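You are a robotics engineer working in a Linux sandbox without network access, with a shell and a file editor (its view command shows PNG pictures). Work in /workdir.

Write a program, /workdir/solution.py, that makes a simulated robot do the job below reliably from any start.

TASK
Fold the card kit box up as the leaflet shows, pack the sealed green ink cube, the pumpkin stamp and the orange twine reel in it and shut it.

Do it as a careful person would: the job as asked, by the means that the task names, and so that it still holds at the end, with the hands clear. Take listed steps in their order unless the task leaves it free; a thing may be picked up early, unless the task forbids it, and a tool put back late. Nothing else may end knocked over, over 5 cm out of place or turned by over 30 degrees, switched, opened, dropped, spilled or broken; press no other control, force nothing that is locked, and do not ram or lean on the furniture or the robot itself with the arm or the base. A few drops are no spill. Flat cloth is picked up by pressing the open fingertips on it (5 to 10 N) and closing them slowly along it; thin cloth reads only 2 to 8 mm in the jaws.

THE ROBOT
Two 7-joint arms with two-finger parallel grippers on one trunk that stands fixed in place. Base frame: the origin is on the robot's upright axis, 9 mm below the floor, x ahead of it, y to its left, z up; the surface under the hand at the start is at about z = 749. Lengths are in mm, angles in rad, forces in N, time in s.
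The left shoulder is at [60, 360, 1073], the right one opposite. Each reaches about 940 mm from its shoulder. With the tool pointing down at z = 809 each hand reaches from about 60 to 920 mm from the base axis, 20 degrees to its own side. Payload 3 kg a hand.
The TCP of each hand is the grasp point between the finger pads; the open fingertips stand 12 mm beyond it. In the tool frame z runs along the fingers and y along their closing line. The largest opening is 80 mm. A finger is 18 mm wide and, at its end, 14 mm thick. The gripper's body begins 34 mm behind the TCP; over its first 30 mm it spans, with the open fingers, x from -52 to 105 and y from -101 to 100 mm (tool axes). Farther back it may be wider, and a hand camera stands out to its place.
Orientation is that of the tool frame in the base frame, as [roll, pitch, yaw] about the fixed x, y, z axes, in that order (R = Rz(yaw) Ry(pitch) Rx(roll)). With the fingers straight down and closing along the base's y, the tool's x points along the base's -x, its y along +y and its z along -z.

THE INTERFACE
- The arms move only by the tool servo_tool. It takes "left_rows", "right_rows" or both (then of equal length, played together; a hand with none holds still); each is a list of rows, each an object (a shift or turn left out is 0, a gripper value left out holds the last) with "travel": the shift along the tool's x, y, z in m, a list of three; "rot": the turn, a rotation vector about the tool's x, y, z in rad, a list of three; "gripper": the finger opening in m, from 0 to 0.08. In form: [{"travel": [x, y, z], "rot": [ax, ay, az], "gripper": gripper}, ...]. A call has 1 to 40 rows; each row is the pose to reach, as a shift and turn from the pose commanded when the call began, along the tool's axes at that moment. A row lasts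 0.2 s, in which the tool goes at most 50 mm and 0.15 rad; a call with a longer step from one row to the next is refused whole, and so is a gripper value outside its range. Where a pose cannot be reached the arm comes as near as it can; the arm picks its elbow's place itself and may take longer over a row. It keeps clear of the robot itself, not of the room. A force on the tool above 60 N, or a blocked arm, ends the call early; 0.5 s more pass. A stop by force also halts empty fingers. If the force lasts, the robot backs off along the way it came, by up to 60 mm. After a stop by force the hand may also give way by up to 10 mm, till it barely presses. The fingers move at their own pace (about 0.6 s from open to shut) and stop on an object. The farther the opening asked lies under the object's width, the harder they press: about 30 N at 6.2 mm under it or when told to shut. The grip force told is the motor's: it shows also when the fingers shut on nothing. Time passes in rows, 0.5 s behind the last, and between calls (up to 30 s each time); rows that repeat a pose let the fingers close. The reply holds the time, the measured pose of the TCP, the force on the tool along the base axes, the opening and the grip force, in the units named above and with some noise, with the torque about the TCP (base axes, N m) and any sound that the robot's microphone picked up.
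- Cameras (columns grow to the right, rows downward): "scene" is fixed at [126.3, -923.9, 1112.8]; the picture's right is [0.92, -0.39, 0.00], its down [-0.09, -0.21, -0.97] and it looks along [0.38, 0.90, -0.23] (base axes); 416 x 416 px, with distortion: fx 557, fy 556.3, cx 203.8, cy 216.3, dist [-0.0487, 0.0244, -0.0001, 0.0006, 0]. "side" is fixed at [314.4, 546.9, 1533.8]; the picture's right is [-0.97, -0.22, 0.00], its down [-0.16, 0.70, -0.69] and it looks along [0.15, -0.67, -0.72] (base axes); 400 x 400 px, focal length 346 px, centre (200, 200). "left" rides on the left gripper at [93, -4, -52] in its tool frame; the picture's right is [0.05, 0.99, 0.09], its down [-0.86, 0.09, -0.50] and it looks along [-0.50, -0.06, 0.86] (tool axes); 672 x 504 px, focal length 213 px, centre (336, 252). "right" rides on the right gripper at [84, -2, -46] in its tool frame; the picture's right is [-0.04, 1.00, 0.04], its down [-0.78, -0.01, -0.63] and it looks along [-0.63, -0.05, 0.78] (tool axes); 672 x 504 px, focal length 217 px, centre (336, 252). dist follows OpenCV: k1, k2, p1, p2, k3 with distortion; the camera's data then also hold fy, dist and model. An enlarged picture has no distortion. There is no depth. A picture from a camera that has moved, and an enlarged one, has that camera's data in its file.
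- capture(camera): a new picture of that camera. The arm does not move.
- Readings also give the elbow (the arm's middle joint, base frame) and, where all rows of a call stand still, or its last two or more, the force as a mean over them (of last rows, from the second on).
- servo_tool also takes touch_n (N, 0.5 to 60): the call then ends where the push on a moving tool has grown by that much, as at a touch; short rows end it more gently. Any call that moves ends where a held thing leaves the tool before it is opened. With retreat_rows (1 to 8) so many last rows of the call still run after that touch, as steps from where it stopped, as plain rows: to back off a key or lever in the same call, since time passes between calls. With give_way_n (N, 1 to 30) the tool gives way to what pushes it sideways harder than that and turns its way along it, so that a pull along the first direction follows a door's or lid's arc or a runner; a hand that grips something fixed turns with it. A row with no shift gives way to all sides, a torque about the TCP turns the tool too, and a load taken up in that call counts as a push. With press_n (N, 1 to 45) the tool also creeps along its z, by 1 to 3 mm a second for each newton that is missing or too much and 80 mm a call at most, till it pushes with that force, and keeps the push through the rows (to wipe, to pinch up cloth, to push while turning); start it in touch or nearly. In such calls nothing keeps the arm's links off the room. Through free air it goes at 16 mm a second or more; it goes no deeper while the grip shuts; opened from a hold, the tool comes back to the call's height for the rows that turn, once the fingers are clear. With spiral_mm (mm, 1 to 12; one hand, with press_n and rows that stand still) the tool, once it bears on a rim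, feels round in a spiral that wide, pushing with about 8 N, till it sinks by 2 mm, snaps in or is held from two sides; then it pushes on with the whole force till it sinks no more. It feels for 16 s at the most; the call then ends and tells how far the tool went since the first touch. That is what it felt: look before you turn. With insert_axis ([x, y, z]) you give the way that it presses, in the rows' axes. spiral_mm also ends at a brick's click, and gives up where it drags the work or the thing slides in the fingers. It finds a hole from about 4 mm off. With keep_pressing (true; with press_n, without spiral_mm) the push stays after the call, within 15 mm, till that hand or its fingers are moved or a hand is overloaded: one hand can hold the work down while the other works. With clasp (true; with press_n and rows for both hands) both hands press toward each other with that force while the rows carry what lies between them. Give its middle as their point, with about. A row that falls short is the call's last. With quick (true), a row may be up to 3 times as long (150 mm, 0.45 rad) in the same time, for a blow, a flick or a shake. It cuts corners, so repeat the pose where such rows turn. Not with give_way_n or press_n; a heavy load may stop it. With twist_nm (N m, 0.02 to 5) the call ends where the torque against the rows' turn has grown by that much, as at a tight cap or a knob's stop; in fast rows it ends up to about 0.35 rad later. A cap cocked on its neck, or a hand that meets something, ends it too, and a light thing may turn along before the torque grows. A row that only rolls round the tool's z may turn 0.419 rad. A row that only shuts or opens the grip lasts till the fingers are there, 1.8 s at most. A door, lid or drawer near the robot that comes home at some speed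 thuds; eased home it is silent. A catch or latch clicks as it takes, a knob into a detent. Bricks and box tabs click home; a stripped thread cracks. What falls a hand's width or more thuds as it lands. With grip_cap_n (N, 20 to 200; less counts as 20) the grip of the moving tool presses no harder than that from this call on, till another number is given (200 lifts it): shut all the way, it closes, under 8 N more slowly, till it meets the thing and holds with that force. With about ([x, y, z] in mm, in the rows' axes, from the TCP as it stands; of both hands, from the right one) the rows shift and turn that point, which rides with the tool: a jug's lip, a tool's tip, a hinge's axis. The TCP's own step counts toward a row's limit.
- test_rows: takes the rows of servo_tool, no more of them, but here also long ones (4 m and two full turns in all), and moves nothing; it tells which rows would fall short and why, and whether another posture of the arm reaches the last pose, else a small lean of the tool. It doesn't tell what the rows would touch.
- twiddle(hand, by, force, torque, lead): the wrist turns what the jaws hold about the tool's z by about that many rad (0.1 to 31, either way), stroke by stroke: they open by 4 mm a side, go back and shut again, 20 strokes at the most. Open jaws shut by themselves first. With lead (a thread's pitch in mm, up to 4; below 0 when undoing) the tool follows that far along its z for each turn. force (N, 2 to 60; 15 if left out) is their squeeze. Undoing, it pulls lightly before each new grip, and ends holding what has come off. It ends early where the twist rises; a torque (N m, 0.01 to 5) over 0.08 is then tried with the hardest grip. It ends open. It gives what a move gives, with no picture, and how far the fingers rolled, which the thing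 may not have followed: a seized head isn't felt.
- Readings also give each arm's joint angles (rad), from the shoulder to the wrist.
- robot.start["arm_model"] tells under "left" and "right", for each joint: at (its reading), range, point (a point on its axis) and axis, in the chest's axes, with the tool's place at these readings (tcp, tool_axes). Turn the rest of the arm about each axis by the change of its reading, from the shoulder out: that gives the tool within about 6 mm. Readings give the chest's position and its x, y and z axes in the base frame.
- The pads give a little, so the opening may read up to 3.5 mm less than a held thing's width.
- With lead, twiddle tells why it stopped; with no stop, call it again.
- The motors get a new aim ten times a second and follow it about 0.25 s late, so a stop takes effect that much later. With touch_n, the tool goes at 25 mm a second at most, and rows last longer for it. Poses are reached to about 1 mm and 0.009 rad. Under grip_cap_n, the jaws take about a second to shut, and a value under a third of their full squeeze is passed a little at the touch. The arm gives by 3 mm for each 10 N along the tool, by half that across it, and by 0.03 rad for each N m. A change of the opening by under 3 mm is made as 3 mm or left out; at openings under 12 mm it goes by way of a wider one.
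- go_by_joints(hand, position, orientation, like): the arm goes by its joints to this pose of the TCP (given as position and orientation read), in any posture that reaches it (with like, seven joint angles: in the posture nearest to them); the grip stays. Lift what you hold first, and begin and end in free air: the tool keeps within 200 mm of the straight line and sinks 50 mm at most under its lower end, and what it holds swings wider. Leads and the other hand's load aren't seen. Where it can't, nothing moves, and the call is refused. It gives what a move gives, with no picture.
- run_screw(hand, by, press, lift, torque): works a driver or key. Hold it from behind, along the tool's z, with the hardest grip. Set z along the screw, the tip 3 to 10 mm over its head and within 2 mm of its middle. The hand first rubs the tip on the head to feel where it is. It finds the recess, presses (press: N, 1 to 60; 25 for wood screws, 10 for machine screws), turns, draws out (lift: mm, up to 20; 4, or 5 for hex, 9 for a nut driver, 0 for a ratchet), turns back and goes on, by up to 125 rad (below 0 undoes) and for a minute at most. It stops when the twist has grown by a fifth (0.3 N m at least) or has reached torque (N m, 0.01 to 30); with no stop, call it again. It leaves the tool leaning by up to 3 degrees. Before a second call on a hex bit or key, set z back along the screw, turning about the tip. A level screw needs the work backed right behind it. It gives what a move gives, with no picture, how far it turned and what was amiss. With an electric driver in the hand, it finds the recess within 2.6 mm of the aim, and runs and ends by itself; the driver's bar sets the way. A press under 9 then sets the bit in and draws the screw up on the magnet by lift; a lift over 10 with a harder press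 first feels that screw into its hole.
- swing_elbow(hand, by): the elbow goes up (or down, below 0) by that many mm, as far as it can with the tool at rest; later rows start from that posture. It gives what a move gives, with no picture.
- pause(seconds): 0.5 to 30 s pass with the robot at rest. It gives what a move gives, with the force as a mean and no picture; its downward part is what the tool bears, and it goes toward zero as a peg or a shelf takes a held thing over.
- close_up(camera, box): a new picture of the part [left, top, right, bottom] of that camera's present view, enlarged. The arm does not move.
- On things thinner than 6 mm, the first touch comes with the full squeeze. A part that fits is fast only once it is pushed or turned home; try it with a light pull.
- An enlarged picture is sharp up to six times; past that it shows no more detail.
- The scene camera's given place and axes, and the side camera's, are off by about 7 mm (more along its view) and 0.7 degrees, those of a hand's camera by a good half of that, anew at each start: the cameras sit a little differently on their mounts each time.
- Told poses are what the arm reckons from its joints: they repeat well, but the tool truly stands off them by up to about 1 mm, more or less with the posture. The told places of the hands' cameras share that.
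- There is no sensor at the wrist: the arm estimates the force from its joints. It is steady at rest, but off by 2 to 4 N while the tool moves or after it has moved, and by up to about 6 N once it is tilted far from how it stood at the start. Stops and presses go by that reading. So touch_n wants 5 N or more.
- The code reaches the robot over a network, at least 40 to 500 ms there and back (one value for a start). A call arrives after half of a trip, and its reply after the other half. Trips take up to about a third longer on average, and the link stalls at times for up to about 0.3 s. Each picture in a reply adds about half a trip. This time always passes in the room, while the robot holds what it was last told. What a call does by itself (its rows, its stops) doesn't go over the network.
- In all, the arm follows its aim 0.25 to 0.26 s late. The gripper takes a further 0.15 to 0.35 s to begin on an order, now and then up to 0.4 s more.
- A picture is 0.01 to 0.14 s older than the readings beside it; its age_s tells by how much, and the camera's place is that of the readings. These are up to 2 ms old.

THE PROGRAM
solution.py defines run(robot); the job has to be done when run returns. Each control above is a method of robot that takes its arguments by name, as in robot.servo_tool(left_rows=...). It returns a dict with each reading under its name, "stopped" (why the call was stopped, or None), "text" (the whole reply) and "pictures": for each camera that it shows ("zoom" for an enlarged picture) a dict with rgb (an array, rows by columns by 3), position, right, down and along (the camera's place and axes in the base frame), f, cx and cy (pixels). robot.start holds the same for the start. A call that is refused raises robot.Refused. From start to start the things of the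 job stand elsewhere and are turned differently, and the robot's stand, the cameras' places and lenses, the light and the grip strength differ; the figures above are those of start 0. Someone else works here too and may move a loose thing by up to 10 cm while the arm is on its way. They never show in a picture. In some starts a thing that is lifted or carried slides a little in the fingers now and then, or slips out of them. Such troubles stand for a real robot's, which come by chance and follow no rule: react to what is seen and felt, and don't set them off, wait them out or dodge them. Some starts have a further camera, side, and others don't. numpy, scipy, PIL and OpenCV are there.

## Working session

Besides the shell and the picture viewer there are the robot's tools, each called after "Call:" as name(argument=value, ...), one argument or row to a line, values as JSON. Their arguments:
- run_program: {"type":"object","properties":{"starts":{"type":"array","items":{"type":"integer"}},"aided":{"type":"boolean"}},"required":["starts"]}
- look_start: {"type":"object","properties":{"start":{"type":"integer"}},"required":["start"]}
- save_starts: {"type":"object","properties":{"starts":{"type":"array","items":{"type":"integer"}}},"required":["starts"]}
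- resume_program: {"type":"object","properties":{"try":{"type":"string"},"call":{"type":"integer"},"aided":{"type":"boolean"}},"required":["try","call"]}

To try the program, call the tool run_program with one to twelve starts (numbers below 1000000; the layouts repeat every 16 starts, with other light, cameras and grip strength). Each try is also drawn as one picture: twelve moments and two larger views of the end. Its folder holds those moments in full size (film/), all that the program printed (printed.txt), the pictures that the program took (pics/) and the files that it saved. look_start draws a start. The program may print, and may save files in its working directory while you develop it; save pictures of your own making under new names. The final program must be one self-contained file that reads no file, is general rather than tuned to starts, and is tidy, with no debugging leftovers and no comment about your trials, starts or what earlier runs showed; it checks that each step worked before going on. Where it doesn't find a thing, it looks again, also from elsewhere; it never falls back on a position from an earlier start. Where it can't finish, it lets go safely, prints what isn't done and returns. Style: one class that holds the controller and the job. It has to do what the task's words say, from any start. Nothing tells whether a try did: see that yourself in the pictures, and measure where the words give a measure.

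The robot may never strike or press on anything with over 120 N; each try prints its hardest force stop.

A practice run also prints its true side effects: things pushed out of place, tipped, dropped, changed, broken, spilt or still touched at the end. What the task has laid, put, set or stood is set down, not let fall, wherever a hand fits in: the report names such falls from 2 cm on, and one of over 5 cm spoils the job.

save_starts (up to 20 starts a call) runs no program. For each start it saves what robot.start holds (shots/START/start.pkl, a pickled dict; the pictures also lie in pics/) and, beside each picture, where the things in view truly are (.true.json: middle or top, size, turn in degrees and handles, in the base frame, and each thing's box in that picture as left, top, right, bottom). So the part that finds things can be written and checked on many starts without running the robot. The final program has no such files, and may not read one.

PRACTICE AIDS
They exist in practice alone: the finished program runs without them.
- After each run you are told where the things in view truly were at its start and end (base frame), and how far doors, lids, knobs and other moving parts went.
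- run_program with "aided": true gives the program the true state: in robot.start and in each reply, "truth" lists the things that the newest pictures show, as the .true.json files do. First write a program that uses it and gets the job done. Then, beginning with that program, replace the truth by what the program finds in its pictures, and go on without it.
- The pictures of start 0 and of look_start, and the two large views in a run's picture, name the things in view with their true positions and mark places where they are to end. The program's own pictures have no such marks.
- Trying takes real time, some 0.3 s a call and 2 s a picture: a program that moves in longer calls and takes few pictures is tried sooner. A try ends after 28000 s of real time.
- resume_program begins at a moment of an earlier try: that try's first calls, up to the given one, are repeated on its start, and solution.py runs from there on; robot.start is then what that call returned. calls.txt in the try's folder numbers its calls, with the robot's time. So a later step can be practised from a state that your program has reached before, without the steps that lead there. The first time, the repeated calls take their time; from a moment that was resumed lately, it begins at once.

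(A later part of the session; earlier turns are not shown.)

```bash
cd /workdir; ls; wc -l src/*; cat mk; cat tmp/l tmp/c tmp/s
```

```text
__pycache__
dev
mk
pics
runs
shots
solution.py
src
start0
tmp
  149 src/0head.py
  203 src/1motion.py
  283 src/2vision.py
  199 src/3slide.py
  331 src/4fold.py
  217 src/5pack.py
   98 src/6shut.py
   61 src/8main.py
   88 src/harness.py
 1629 total
#!/usr/bin/env python3
"""mk final | mk [last=N] [fails=N] [from=RUN_startS:STEP]"""
import sys,glob,json,subprocess
a=dict(x.partition('=')[::2] for x in sys.argv[1:])
s=''.join(open(f).read() for f in sorted(glob.glob('/workdir/src/[0-8]*.py')))
if 'final' not in a:
    res,first=None,0
    if 'from' in a:
        r,first=a['from'].split(':'); res=json.load(open(f'/workdir/runs/{r}/states.json'))['steps'][first]; print('resume',r,'call',res[0])
    s+=open('/workdir/src/harness.py').read()+f"FIRST,LAST,FAILS={first},{a.get('last',99)},{a.get('fails',1)}\nRESUME={res!r}\n"
open('/workdir/solution.py','w').write(s); compile(s,'s','exec')
subprocess.run('python3 /workdir/tmp/dry.py 2>&1 | tail -14',shell=True)
#!/bin/bash
# tmp/l RUN [pattern]
for d in /workdir/runs/$1*; do echo "== ${d##*/}"; grep -E "${2:-^[#~!]}" $d/log.txt | cut -c1-${W:-200}; done
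#!/bin/bash
# tmp/c RUN START pattern before [max]
echo "== $2"; grep -m ${5:-9} -B $4 -E "$3" /workdir/runs/$1_start$2/log.txt | sed -E 's/ (cube|stamp|reel)\[[^]]*\]//g; s/\(the readings.*//; s/the force on the tool passed its limit//' | cut -c1-${W:-150}
#!/bin/bash
# tmp/s RUN START from_regex n : n lines from first match
echo "== $2"; grep -m1 -A $4 -E "$3" /workdir/runs/$1_start$2/log.txt | sed -E 's/ (cube|stamp|reel)\[[^]]*\]//g; s/\(the readings.*//; s/the force on the tool passed its limit//; s/ w-?[0-9]\.[0-9]//g; s/^([0-9]+ [a-z]{3,6})[a-z_]*:[0-9]+/\1/; s/([0-9])\.[0-9]?([] ])/\1\2/g' | cut -c1-${W:-130}
```

```bash
cd /workdir; cat src/3slide.py
```

```text
    # ------------------------------------------------------------------ laying out the blank

    def shoulder(self, hand):
        return complex(*self.arm_model[hand]['point'][0][:2])

    def centroid(self):
        return complex(*self.origin[:2]) + CENTROID * np.exp(1j * np.radians(self.yaw))

    def work_place(self):
        """The spot for the box's floor that leaves both hands room and lies in their reach."""
        spots = np.add.outer(np.arange(470, 561, 2), 1j * np.arange(90, 331, 2)).reshape(-1, 1)
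        front = np.linspace(-80, 80, 9) - (52j if self.locked else 152j)
        far, near = 100 + 1j * np.arange(-120, 310, 20), -100 + 1j * np.arange(-60, 220, 20)
        lack = sum(weight * np.maximum(need - self.room(kind, spots + rim).min(1), 0)
                   for kind, rim, need, weight in (('tray', front, 40, 5), ('tall', far, 92, 4),
                                                   ('rim', near, 45, 2)))
        spots = spots.ravel()
        farthest = spots + (128j if self.locked else 20j)
        lack += 3 * np.maximum(abs(farthest - self.shoulder(RIGHT)) - 810, 0)
        return spots[np.argmin(lack + abs(spots.real - 525) + 0.2 * abs(spots.imag - 130))]

    @staticmethod
    def slid(push, length):
        """The shift of the blank's origin (in its own frame) and its turn (rad) under a push."""
        direction, lever = np.exp(1j * np.radians(push[2])), push[4] or 1e-6
        turn = length * lever / (GYRATION ** 2 + lever ** 2)
        pole = CENTROID + 1j * direction * GYRATION ** 2 / lever
        return pole * (1 - np.exp(1j * turn)), turn

    @staticmethod
    def misplacement(spot, yaw, goal):
        """How far a pose of the blank is from the work place, counted in mm."""
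        return np.sqrt((spot - goal).real ** 2 + (0.6 * ((spot - goal).imag - 5)) ** 2
                       + (130 * wrap(yaw, 2 * np.pi)) ** 2)

    def search_pushes(self, goal, caution):
        """A beam search for ways to the goal; gives their miss, cost and (push, length)s."""
        corners = np.vstack([panel[3] for panel in PANELS.values()])[:, :2]
        rim = np.unique(prism(corners[self.hull(corners)], 0, 0, 2) @ (1, 1j, 0))
        lengths = np.round(np.cumsum(np.linspace(3, 12, 40)))
        spot, yaw = np.array([complex(*self.origin[:2])]), np.radians([self.yaw])
        outline = spot + rim * np.exp(1j * yaw)
        needs = {kind: min(4 + 8 * caution, self.room(kind, outline).min() - 2)
                 for kind in ('tray', 'tall')}
        ahead = min(410, self.centroid().real - 3)
        inside = min(100, self.room('rim', self.centroid()) - 5)
        beam, finished = [(0, 0, spot[0], yaw[0], [])], []
        for slack in caution * vec(5, 11, 13, 13, 13, 13, 13) - 5:
            _, cost, spot, yaw = (np.array([node[i] for node in beam])[:, None] for i in range(4))
            best = {}
            for push in PUSHES:
                shift, turn = self.slid(push, lengths)
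                spots, yaws = spot + shift * np.exp(1j * yaw), yaw + turn
                turned = np.exp(1j * yaws)
                outline = spots[..., None] + rim * turned[..., None]
                middle = spots + CENTROID * turned
                hand = spots + turned * (complex(*push[:2]) - 18 * np.exp(1j * np.radians(push[2])))
                across = 1j * turned * np.exp(1j * np.radians(push[2]))
                stretch = abs(hand - self.shoulder(LEFT))
                free = ((abs(turn) < 1.25) & (abs(stretch - 520) < 243 - slack)
                        & (self.room('rim', middle) > inside) & (middle.real > ahead)
                        & (self.room('tall', hand) > 102 + slack) & (hand.imag < 615 - slack))
                for kind, need in needs.items():
                    free &= self.room(kind, outline).min(2) >= need
                for finger in (hand + k * across * (push[3] / 2 + 7) for k in SIDE):
                    free &= self.room('tray', finger) > 20 + slack
                    free &= self.room('rim', finger) > 0
                miss = self.misplacement(spots, yaws, goal)
                spent = cost + 3 + lengths / 100 + np.maximum(hand.imag[:, :1] - 530, 0) / 10
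                guide = spent + 0.5 * miss + 0.5 * abs(middle - CENTROID - goal)
                for i, j in np.argwhere(np.logical_and.accumulate(free, 1)):
                    size = 6 if miss[i, j] < 40 else 25
                    key = tuple(np.round(vec(spots[i, j].real, spots[i, j].imag,
                                             130 * yaws[i, j]) / size)), size
                    if key not in best or guide[i, j] < best[key][0]:
                        best[key] = (guide[i, j], spent[i, j], spots[i, j], yaws[i, j],
                                     beam[i][4] + [(push, lengths[j])], miss[i, j])
            beam = sorted(best.values(), key=lambda node: node[0])[:200]
            finished += [(node[5], node[1], node[4]) for node in beam]
            if not beam or beam[0][5] < 4:
                break
        return finished

    def plan_pushes(self, goal):
        """Few pushes that bring the blank to the goal, with wide margins where there is room."""
        plans = []
        for caution in (1, 0.5, 0):
            plans += [(cost + max(miss, 3) + 25 * (miss > 7) - 10 * caution, miss, pushes)
                      for miss, cost, pushes in self.search_pushes(goal, caution)]
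            if any(miss <= 7 and len(pushes) < 6 for _, miss, pushes in plans):
                break
        if not plans:
            raise RuntimeError('there is no room to slide the blank')
        return min(plans)[2]

    def azimuth(self, hand):
        """Where a hand's camera points, counted on through the range that its wrist can turn."""
        x, y, _ = self.aim[hand][1][:, 0]
        middle = 200 - 80 * END[hand]
        return middle + wrap(np.degrees(np.arctan2(y, x)) - middle)

    def hover(self, hand, spot, height, azimuth, gap=None):
        """Bring an upright hand over a base-frame spot, turning it the way its wrist allows."""
        x, y, z = self.aim[hand][0]
        stations = np.linspace((x, y, z - self.origin[2] - 12, self.azimuth(hand)),
                               (spot.real, spot.imag, height, azimuth), 3)
        self.go(hand, *(self.uncramped(hand, self.over(*station, gap)) for station in stations[1:]),
                speed=240)

    def survey(self):
        """Find the blank and the tray from high up, and map the free part of the table."""
        for x, y in ((400, 230), (520, 300), (600, 160)):
            for hand in sorted(END, key=lambda hand: END[hand] * self.aim[hand][0][1]):
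                self.travel(hand, self.over(x, y * END[hand], 340, 180), roll=0)
            views = [self.snap(hand) for hand in END]
            if self.search_blank(views) and self.search_tray(views):
                break
        else:
            raise RuntimeError('the blank and the tray were not both found')
        self.hover(RIGHT, 400 - 350j, 280, 270)
        close = []
        for height, azimuth in ((200, 180), (150, 250), (110, 90)):
            self.hover(LEFT, self.centroid(), height, azimuth)
            close.append(self.snap(LEFT))
        spot = self.centroid()
        self.hover(LEFT, spot, 45, 90, 30)
        if not self.go(LEFT, self.over(spot.real, spot.imag, -40, 90), speed=15, touch_n=7):
            raise RuntimeError('the table was not felt')
        self.go(LEFT, self.shifted(LEFT, dz=-2), speed=8)
        self.origin[2] = self.measured(LEFT)[0][2] - 12 - CARD
        self.hover(LEFT, spot, 130, 90, 80)
        if self.calibrate(close + views) < 0.7:
            raise RuntimeError('the views of the blank do not agree')
        self.search_tray(views)
        self.map_table(views)
        self.locate(hands=[LEFT])
        if abs(self.centroid() - spot) > 40:
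            raise RuntimeError('the blank moved while the table was felt')

    def push_blank(self, push, length):
        """Push the blank's rim with two fingertips that glide just over the table."""
        def point(along, height, back=0):
            shift, turn = self.slid(push, along)
            spot = complex(*push[:2]) - (8.75 + back) * np.exp(1j * np.radians(push[2]))
            spot = shift + spot * np.exp(1j * turn)
            return at((spot.real, spot.imag, height), facing(azimuth + np.degrees(turn)), push[3])

        azimuth = push[2]
        radial = complex(*self.in_base(point(length / 2, 0))[0][:2]) - self.shoulder(LEFT)
        easy = np.degrees(np.angle(radial) - self.slid(push, length / 2)[1]) + 135 - self.yaw
        azimuth = easy + wrap(azimuth - easy, 180)
        start = complex(*self.in_base(point(0, 0, 7))[0][:2])
        self.hover(LEFT, start, 50, azimuth + self.yaw, push[3])
        self.go(LEFT, point(0, 8, 7))
        height = max(self.feel(LEFT, point(0, 0, 7), speed=6), -1) + 1.3
        if height > 3.3:
            self.go(LEFT, point(0, 10, 7), self.uncramped(LEFT, point(0, 45, 7)))
            return
        self.go(LEFT, point(0, height, 7), point(0, height, 4), speed=25)
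        height -= np.clip(self.pose(LEFT, measured=True)[0][2] - 12 - height, -1, 1)
        way = np.linspace(0, length, 2 + int(length / 24))
        if self.go(LEFT, *(point(along, height) for along in way), speed=25, touch_n=15):
            length = min(range(int(length)), key=lambda along:
                         np.linalg.norm(point(along, height)[0] - self.pose(LEFT)[0]))
        self.go(LEFT, point(length, height + 3, 5), point(length, 9, 5),
                self.uncramped(LEFT, point(length, 45, 5)), speed=100)
        shift, turn = self.slid(push, length)
        self.origin += rz(self.yaw) @ (shift.real, shift.imag, 0)
        self.yaw += np.degrees(turn)

    def lay_out(self):
        """Slide the blank to the work place and calibrate both hand cameras on it."""
        self.survey()
        goal = self.work_place()
        for _ in range(16):
            if self.misplacement(complex(*self.origin[:2]), np.radians(self.yaw), goal) < 9:
                break
            self.push_blank(*self.plan_pushes(goal)[0])
            spot, azimuth = self.centroid(), np.clip(self.azimuth(LEFT), 40, 230)
            if abs(self.forearm_roll(LEFT)) > 1.5:
                self.go(LEFT, self.shifted(LEFT, dz=40, gap=80))
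            else:
                self.hover(LEFT, spot, 150, azimuth, 80)
            if abs(self.forearm_roll(LEFT)) > 0.8:
                self.travel(LEFT, self.over(spot.real, spot.imag, 150, azimuth), roll=0)
            self.locate(hands=[LEFT])
        else:
            raise RuntimeError('the blank did not come to its work place')
        views = []
        for hand, v, height, azimuth in ((LEFT, 50, 120, 180), (LEFT, 50, 170, 20),
                                         (LEFT, 235, 150, 90), (RIGHT, -30, 170, 180),
                                         (RIGHT, -40, 110, 360), (RIGHT, -50, 120, 270)):
            spot = complex(*self.origin[:2]) + 1j * v
            self.hover(hand, spot, height, azimuth, 80)
            views.append(self.snap(hand))
        if self.calibrate(views) < 0.7:
            raise RuntimeError('the views of the blank do not agree')
        self.stand_by()
```

```bash
cd /workdir; grep -E '^[#~!]' runs/086_start120/log.txt | cut -c1-190 | head -120; cat src/harness.py
```

```text
# 0 lay_out() call 0 t0 elbow0
~ calib z732.9 [0.3 -2.8 -6.1 -0.3 -0. -0.1] [-3.6 1. -5.3 0.1 0.1 0.2] q1.00 at[488.8 221.8 732.9] 147.1
~ locate q0.99 at[488.8 221.5 732.9] 147.1
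~ plan (498+170j) [(-105.3, 181, -134, 104), (117, -42, -112, 153), (-105.3, 181, -134, 253), (118, 0, -68, 89), (117, -42, -112, 57), (-117, 35, 0, 76), (-105.3, 181, -134, 51)]
~ locate q0.98 at[468.9 255.8 732.9] 126.7
~ plan (498+170j) [(118, 0, -68, 119), (-105.3, 181, -134, 288), (118, 0, -68, 144), (-117, 35, 0, 40), (117, -42, -112, 46), (-117, 35, 0, 63), (-105.3, 181, -134, 51)]
~ locate q0.99 at[510.2 153.5 732.9] 107.0
~ plan (498+170j) [(117, 35, 0, 17), (-105.3, 181, -134, 288), (118, 0, -68, 136), (-117, 35, 0, 57), (118, 0, -68, 57), (-117, 35, 0, 69), (-105.3, 181, -134, 46)]
~ locate q0.99 at[514.4 136.8 732.9] 106.7
~ plan (498+170j) [(-105.3, 181, -134, 300), (118, 0, -68, 82), (117, -42, -112, 76), (-117, 35, 0, 57), (118, 0, -68, 46), (-117, 35, 0, 46), (-105.3, 181, -134, 40)]
~ locate q0.98 at[575.3 246.2 732.9] 55.2
~ plan (498+170j) [(117, 35, 0, 136), (-105.3, 181, -134, 153), (0, -157.5, -37, 69), (117, 35, 0, 30), (118, 0, -68, 26), (117, -42, -112, 35), (-117, 35, 0, 63)]
~ locate q0.99 at[499.1 132.9 732.9] 54.6
~ plan (498+170j) [(-105.3, 181, -134, 153), (0, -157.5, -37, 26), (105.3, 181, 134, 26), (117, 35, 0, 40), (118, 0, -68, 57), (-117, 35, 0, 63), (-105.3, 181, -134, 51)]
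~ locate q0.99 at[559.5 158.7 732.9] 27.7
~ plan (498+170j) [(-118, 0, 68, 35), (105.3, 181, 134, 231), (-118, 0, 68, 82), (-105.3, 181, -134, 181), (118, 0, -68, 190), (-117, 35, 0, 89), (-105.3, 181, -134, 82)]
~ locate q0.99 at[586.4 178.4 732.9] 33.2
~ plan (498+170j) [(105.3, 181, 134, 242), (-118, 0, 68, 82), (-105.3, 181, -134, 242), (117, 35, 0, 30), (118, 0, -68, 153), (-117, 35, 0, 82), (-105.3, 181, -134, 57)]
~ locate q1.00 at[554.4 100.7 732.9] 74.9
~ plan (498+170j) [(0, 263.5, -35, 10), (-118, 0, 68, 153), (-105.3, 181, -134, 190), (118, 0, -68, 221), (-117, 35, 0, 51), (118, 0, -68, 46), (-117, 35, 0, 63)]
~ locate q1.00 at[564. 97.2 732.9] 74.1
~ plan (498+170j) [(-118, 0, 68, 119), (-117, 35, 0, 30), (-105.3, 181, -134, 153), (118, 0, -68, 231), (-117, 35, 0, 63), (118, 0, -68, 57), (-117, 35, 0, 63)]
~ locate q0.99 at[572.1 207.5 732.9] 93.5
~ plan (498+170j) [(-117, 35, 0, 35), (-105.3, 181, -134, 162), (118, 0, -68, 221), (-117, 35, 0, 30), (117, -42, -112, 40), (-117, 35, 0, 69), (-105.3, 181, -134, 51)]
~ locate q1.00 at[569.7 242.2 732.9] 93.8
~ plan (498+170j) [(-105.3, 181, -134, 162), (118, 0, -68, 221), (-117, 35, 0, 69), (118, 0, -68, 40), (117, -42, -112, 30), (-117, 35, 0, 51), (-105.3, 181, -134, 46)]
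~ locate q0.98 at[596.1 298.2 732.9] 63.1
~ plan (498+170j) [(117, 35, 0, 17), (118, 0, -68, 231), (-117, 35, 0, 26), (117, -42, -112, 46), (-117, 35, 0, 69), (-105.3, 181, -134, 46), (0, -157.5, -37, 26)]
~ locate q0.99 at[588.3 282.8 732.9] 62.9
~ plan (498+170j) [(118, 0, -68, 231), (-117, 35, 0, 63), (118, 0, -68, 63), (-117, 35, 0, 57), (-105.3, 181, -134, 46), (0, -157.5, -37, 30)]
~ locate q0.99 at[436.1 132.3 732.9] 24.8
~ plan (498+170j) [(-117, 35, 0, 51), (118, 0, -68, 57), (-117, 35, 0, 63), (-105.3, 181, -134, 46), (0, -157.5, -37, 35)]
~ locate q0.99 at[482.9 152.6 732.9] 25.1
~ plan (498+170j) [(118, 0, -68, 57), (-117, 35, 0, 63), (-105.3, 181, -134, 46), (0, -157.5, -37, 30)]
~ locate q1.00 at[431.3 139. 732.9] 15.9
! lay_out: the blank did not come to its work place
~ calib z732.9 [1.2 -2.4 -6.2 -0.3 -0.3 -0.1] [-4.8 1.8 -7.6 -0.1 0.1 -0.1] q0.99 at[431.6 137.9 732.9] 15.8
~ locate q0.99 at[432. 137.6 732.9] 15.8
~ plan (516+164j) [(-117, 35, 0, 69), (-105.3, 181, -134, 63), (0, -157.5, -37, 17)]
~ locate q0.99 at[498.6 156.6 732.9] 15.9
~ plan (516+164j) [(-105.3, 181, -134, 63), (0, -157.5, -37, 13)]
~ locate q0.99 at[524.9 152.8 732.9] 4.1
~ plan (516+164j) [(0, -157.5, -37, 6), (-105.3, 181, -134, 13), (0, 263.5, -35, 6), (105.3, 181, 134, 17), (0, -157.5, -37, 21)]
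~ locate q1.00 at[524.1 156.9 732.9] 3.4
~ plan (516+164j) [(-105.3, 181, -134, 13), (0, 263.5, -35, 6), (105.3, 181, 134, 17), (0, -157.5, -37, 17)]
~ locate q0.99 at[529.5 156.3 732.9] 1.1
~ plan (516+164j) [(105.3, 181, 134, 40), (0, -157.5, -37, 21), (-105.3, 181, -134, 30)]
~ locate q1.00 at[515.9 149.2 732.9] 9.2
~ plan (516+164j) [(-105.3, 181, -134, 40), (0, -157.5, -37, 13), (0, -157.5, -37, 10), (0, 263.5, -35, 6), (105.3, 181, 134, 21)]
~ locate q1.00 at[530.3 147.7 732.9] 1.3
~ plan (516+164j) [(-105.3, 181, -134, 3)]
~ locate q0.99 at[531.1 147.6 732.9] 0.8
~ plan (516+164j) [(-105.3, 181, -134, 3)]
~ locate q1.00 at[532.1 147.1 732.9] 0.3
~ plan (516+164j) [(-105.3, 181, -134, 3)]
~ locate q0.99 at[533.2 147.1 732.9] -0.2
~ plan (516+164j) [(0, 263.5, -35, 3)]
~ locate q1.00 at[533.2 142.7 732.9] -0.4
~ plan (516+164j) [(-105.3, 181, -134, 3)]
~ locate q0.99 at[534.4 143.3 732.9] -0.9
~ plan (516+164j) [(-105.3, 181, -134, 3)]
~ locate q1.00 at[535.5 142.9 732.9] -1.3
~ plan (516+164j) [(-105.3, 181, -134, 3)]
~ locate q1.00 at[536.8 142.6 732.9] -1.8
~ plan (516+164j) [(-105.3, 181, -134, 3)]
~ locate q1.00 at[538.1 142.5 732.9] -2.4
~ plan (516+164j) [(-105.3, 181, -134, 3)]
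~ locate q0.99 at[539.7 142.1 732.9] -3.1
~ plan (516+164j) [(0, 263.5, -35, 3)]
~ locate q1.00 at[540.1 138. 732.9] -3.3
! lay_out: the blank did not come to its work place
~ calib z732.8 [1.4 -2.2 -6. -0.2 -0.2 -0.3] [-4.9 2.1 -8.2 -0.2 0. -0.3] q1.00 at[540.3 138.6 732.8] -3.1
~ locate q1.00 at[540.3 138.4 732.8] -3.1
~ plan (514+170j) [(-105.3, 181, -134, 3)]
~ locate q1.00 at[541.1 138.5 732.8] -3.6
~ plan (514+170j) [(-105.3, 181, -134, 3)]
~ locate q0.99 at[542.3 137.7 732.8] -4.1
~ plan (514+170j) [(-105.3, 181, -134, 3)]
~ locate q0.99 at[543.5 137.3 732.8] -4.6
~ plan (514+170j) [(-105.3, 181, -134, 3)]
~ locate q0.99 at[544.5 137. 732.8] -5.2
~ plan (514+170j) [(-105.3, 181, -134, 3)]
~ locate q0.99 at[546. 136.3 732.8] -5.8
~ plan (514+170j) [(0, 263.5, 35, 3)]
~ locate q1.00 at[544.7 132.5 732.8] -5.8
~ plan (514+170j) [(-105.3, 181, -134, 3)]
~ locate q0.99 at[546.3 132. 732.8] -6.3
~ plan (514+170j) [(-105.3, 181, -134, 3)]
~ locate q0.99 at[547.2 132.5 732.8] -6.9
~ plan (514+170j) [(-105.3, 181, -134, 3)]
~ locate q0.99 at[548.1 132. 732.8] -7.5
~ plan (514+170j) [(0, 263.5, -35, 96), (117, -42, -112, 35), (118, 0, -68, 21), (117, 35, 0, 76), (118, 0, -68, 30), (0, -157.5, 37, 96), (-117, -42, 112, 104)]
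~ locate q0.94 at[550.8 29.6 732.8] -8.9
~ plan (514+170j) [(-105.3, 181, -134, 3)]
~ locate q0.92 at[552.5 29.6 732.8] -9.3
~ plan (514+170j) [(-105.3, 181, -134, 3)]
~ locate q0.92 at[554. 29.3 732.8] -9.9
~ plan (514+170j) [(-105.3, 181, -134, 3)]
~ locate q0.93 at[554.7 28.8 732.8] -10.4
~ plan (514+170j) [(-105.3, 181, -134, 3)]
~ locate q0.94 at[555.7 28.8 732.8] -10.8
~ plan (514+170j) [(-105.3, 181, -134, 3)]
~ locate q0.94 at[556.8 28.6 732.8] -11.3
~ plan (514+170j) [(-105.3, 181, -134, 3)]
~ locate q0.96 at[558.1 28.5 732.8] -11.7
! lay_out: the blank did not come to its work place
~ calib z732.8 [1.6 -2.1 -5.9 -0.2 -0.3 -0.2] [-4.4 2.1 -9.1 -0.2 -0. -0.2] q0.98 at[558.2 28.8 732.8] -11.9
~ locate q0.97 at[558.2 28.3 732.8] -12.0
~ plan (516+130j) [(0, 263.5, 35, 17), (117, -42, -112, 136), (117, 35, 0, 96), (0, -157.5, 37, 40), (-117, -42, 112, 144), (0, -157.5, 37, 30)]
~ locate q0.96 at[554.7 10.6 732.8] -10.6
~ plan (516+130j) [(117, -42, -112, 76), (118, 0, -68, 82), (117, 35, 0, 63), (0, -157.5, 37, 119), (-117, -42, 112, 82), (0, 263.5, 35, 76), (0, -157.5, 37, 26)]
~ locate q0.99 at[500.5 33.2 732.8] -25.3
~ plan (516+130j) [(118, 0, -68, 119), (0, -157.5, 37, 221), (0, 263.5, 35, 171), (0, -157.5, 37, 40)]
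~ locate q1.00 at[413.5 101. 732.8] -44.8
~ plan (516+130j) [(0, -157.5, 37, 200), (0, 263.5, 35, 162), (0, -157.5, 37, 46), (-117, -42, 112, 10)]
~ locate q1.00 at[517.4 248.6 732.8] -26.1
~ plan (516+130j) [(0, 263.5, 35, 153), (-117, -42, 112, 35), (0, -157.5, 37, 35)]
~ locate q0.99 at[489.1 105.8 732.8] -11.4
~ plan (516+130j) [(-117, -42, 112, 30), (0, -157.5, 37, 35)]
~ locate q1.00 at[513. 105.5 732.8] -5.7


# ---- development harness
import sys,json,pickle,base64,traceback,time
np.set_printoptions(precision=1,suppress=True,linewidth=250)
SH={'right side':'Rs','left side':'Ls','right front ear':'Rfe','left front ear':'Lfe','right back ear':'Rbe','left back ear':'Lbe','front wall':'fw','wall top':'wt','inner wall':'iw','back wall':'bw','lid':'lid','right lid wing':'Rw','left lid wing':'Lw','lid flap':'fl'}
MINE={k:k.replace('right','far').replace('left','near').replace('lid ','') for k in SH}
class Done(BaseException): pass
class Proxy:
    def __init__(s,r): s.r=r; s.start=r.start; s.Refused=r.Refused; s.n=0; s.T={}; s.last={}; s.f=open('log.txt','w'); s.st={}; s.el=0; s.see(r.start)
    def see(s,r):
        for t in r.get('truth') or []: s.T[t['name']]=t
        s.fresh={t['name'] for t in r.get('truth') or []}
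    def out(s,o): s.f.write(' '.join(o.replace('[ ','[').split()).replace(' ]',']')+'\n'); s.f.flush()
    def ang(s):
        o=[]
        for k,n in SH.items():
            t=s.T.get('card kit box '+k)
            if t and abs(t['now']-s.last.get(n,0))>1.5: o.append(f"{n}={t['now']:.0f}"); s.last[n]=t['now']
        for k in('card kit box','sealed green ink cube','pumpkin stamp','orange twine reel','kit goods tray','kit box leaflet'):
            t=s.T.get(k)
            if t:
                b=np.r_[t['centre'],t['yaw'],t['tilt']]
                if abs(b-s.last.get(k,0)).max()>1.5: o.append(k.split()[-1]+str(b.astype(int))); s.last[k]=b
        return '| '+' '.join(o)
    def __getattr__(s,name):
        def call(**k):
            st=[f for f in traceback.extract_stack()[:-1] if hasattr(KitBoxJob,f.name) and f.name not in('go','move','play','run','attempt','snap')]
            tag=f'{st[-1].name}:{st[-1].lineno}' if st else '-'
            try: r=getattr(s.r,name)(**k)
            except s.Refused as e: s.out(f'! refused {tag} {e}'); raise
            s.n+=1; s.see(r); j=s.job
            if name=='capture':
                s.st[s.n]=dict(state={a:b for a,b in j.state.items() if a.startswith(('left_','right_'))},job=j.dump(),T=dict(s.T),tag=tag,cam=k['camera'],pos=list(r['pictures'][k['camera']]['position'])); return r
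            old=j.state; j.state=r; o=f'{s.n} {tag}'
            for h in END:
                if h+'_rows' in k or k.get('hand')==h: o+=f" {h[0]}{j.pose(h,1)[0]} F{np.round(j.force(h)).astype(int)} g{j.gap(h)} w{r[h+'_joint angles'][4]:.1f}"
                elif np.linalg.norm(j.force(h))>8: o+=f" H{np.linalg.norm(j.force(h)):.0f}"
            j.state=old; s.el=max(s.el,r['left_elbow'][1])
            s.out(o+' '+s.ang())
            for l in r['text'].split('\n'):
                if not l.startswith(('stops so','t:','left_','right_','chest','left joints','right joints','truth')) and 'was asked' not in l: s.out('! '+l[:170])
            return r
        return call
class Dev(KitBoxJob):
    def dump(s): return base64.b64encode(pickle.dumps({k:v for k,v in s.__dict__.items() if k not in('robot','state','saved')})).decode()
    def check(s,tag):
        T=s.robot.T; t=T.get('card kit box'); o=f'~ {tag} q{s.q:.2f}'
        o+=f" err{vec(*s.origin[:2],s.yaw)-(*t['centre'][:2],t['yaw'])}"+'?'*('card kit box' not in s.robot.fresh) if t else f' at{s.origin} {s.yaw:.1f}'
        for k,n in SH.items():
            t=T.get('card kit box '+k); a=s.folds[MINE[k]]
            if t and abs(a-t['now'])>5: o+=f" {n}={a:.0f}/{t['now']:.0f}"+'?'*(t['name'] not in s.robot.fresh)
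            elif not t and a and MINE[k] not in s.locked: o+=f' {n}={a:.0f}'
        s.robot.out(o)
    def fit(s,*a,**k): r=super().fit(*a,**k); s.q=r[1]; return r
    def locate(s,*a,**k):
        try: super().locate(*a,**k)
        finally: s.check('locate')
    def calibrate(s,v): q=super().calibrate(v); s.check(f'calib z{s.origin[2]:.1f} {s.mount[LEFT]} {s.mount[RIGHT]}'); return q
    def plan_pushes(s,g): p=super().plan_pushes(g); s.robot.out(f'~ plan {g} {[(a[0],a[1],a[4],int(b)) for a,b in p]}'); return p
    def search_goods(s,v):
        g=super().search_goods(v)
        for n,x in g.items():
            t=[t for k,t in s.robot.T.items() if k.endswith(n)]
            s.robot.out(f"~ {n} {x} {t[0]['centre'] if t else ''}")
        return g
    def fit_good(s,n,st,sp,v):
        r=super().fit_good(n,st,sp,v)
        if len(v)==1: s.robot.out(f'~ fit q{r[1]:.2f} {r[0]-st[0]}')
        return r
    def steps(s): return super().steps()[FIRST:]
    def attempt(s,pn,step,*a):
        i=[x[2:] for x in KitBoxJob.steps(s)].index((step,*a)); s.saved[i]=(s.robot.n,s.dump(),dict(s.robot.T))
        s.robot.out(f"# {i} {step.__name__}{a} call {s.robot.n} t{s.state['t']:.0f} elbow{s.robot.el:.0f}"); s.robot.el=0
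        if i>LAST: raise Done
        s.fails=0; return super().attempt(pn,step,*a)
def run(robot):
    global print
    p=Proxy(robot); p.job=j=Dev(p); j.saved={}; real=print
    def print(x):
        p.out('! '+x); real(x); j.fails+=1
        if j.fails>FAILS:
            for c in('scene','left','right'): p.capture(camera=c)
            raise Done
    if RESUME: p.n=RESUME[0]; j.__dict__.update(pickle.loads(base64.b64decode(RESUME[1]))); p.T={**RESUME[2],**p.T}
    try: j.run()
    except Done: pass
    finally: p.out(f"# end t{j.state['t']:.0f} elbow{p.el:.0f}"); json.dump(dict(steps=j.saved,pics=p.st),open('states.json','w'))
```

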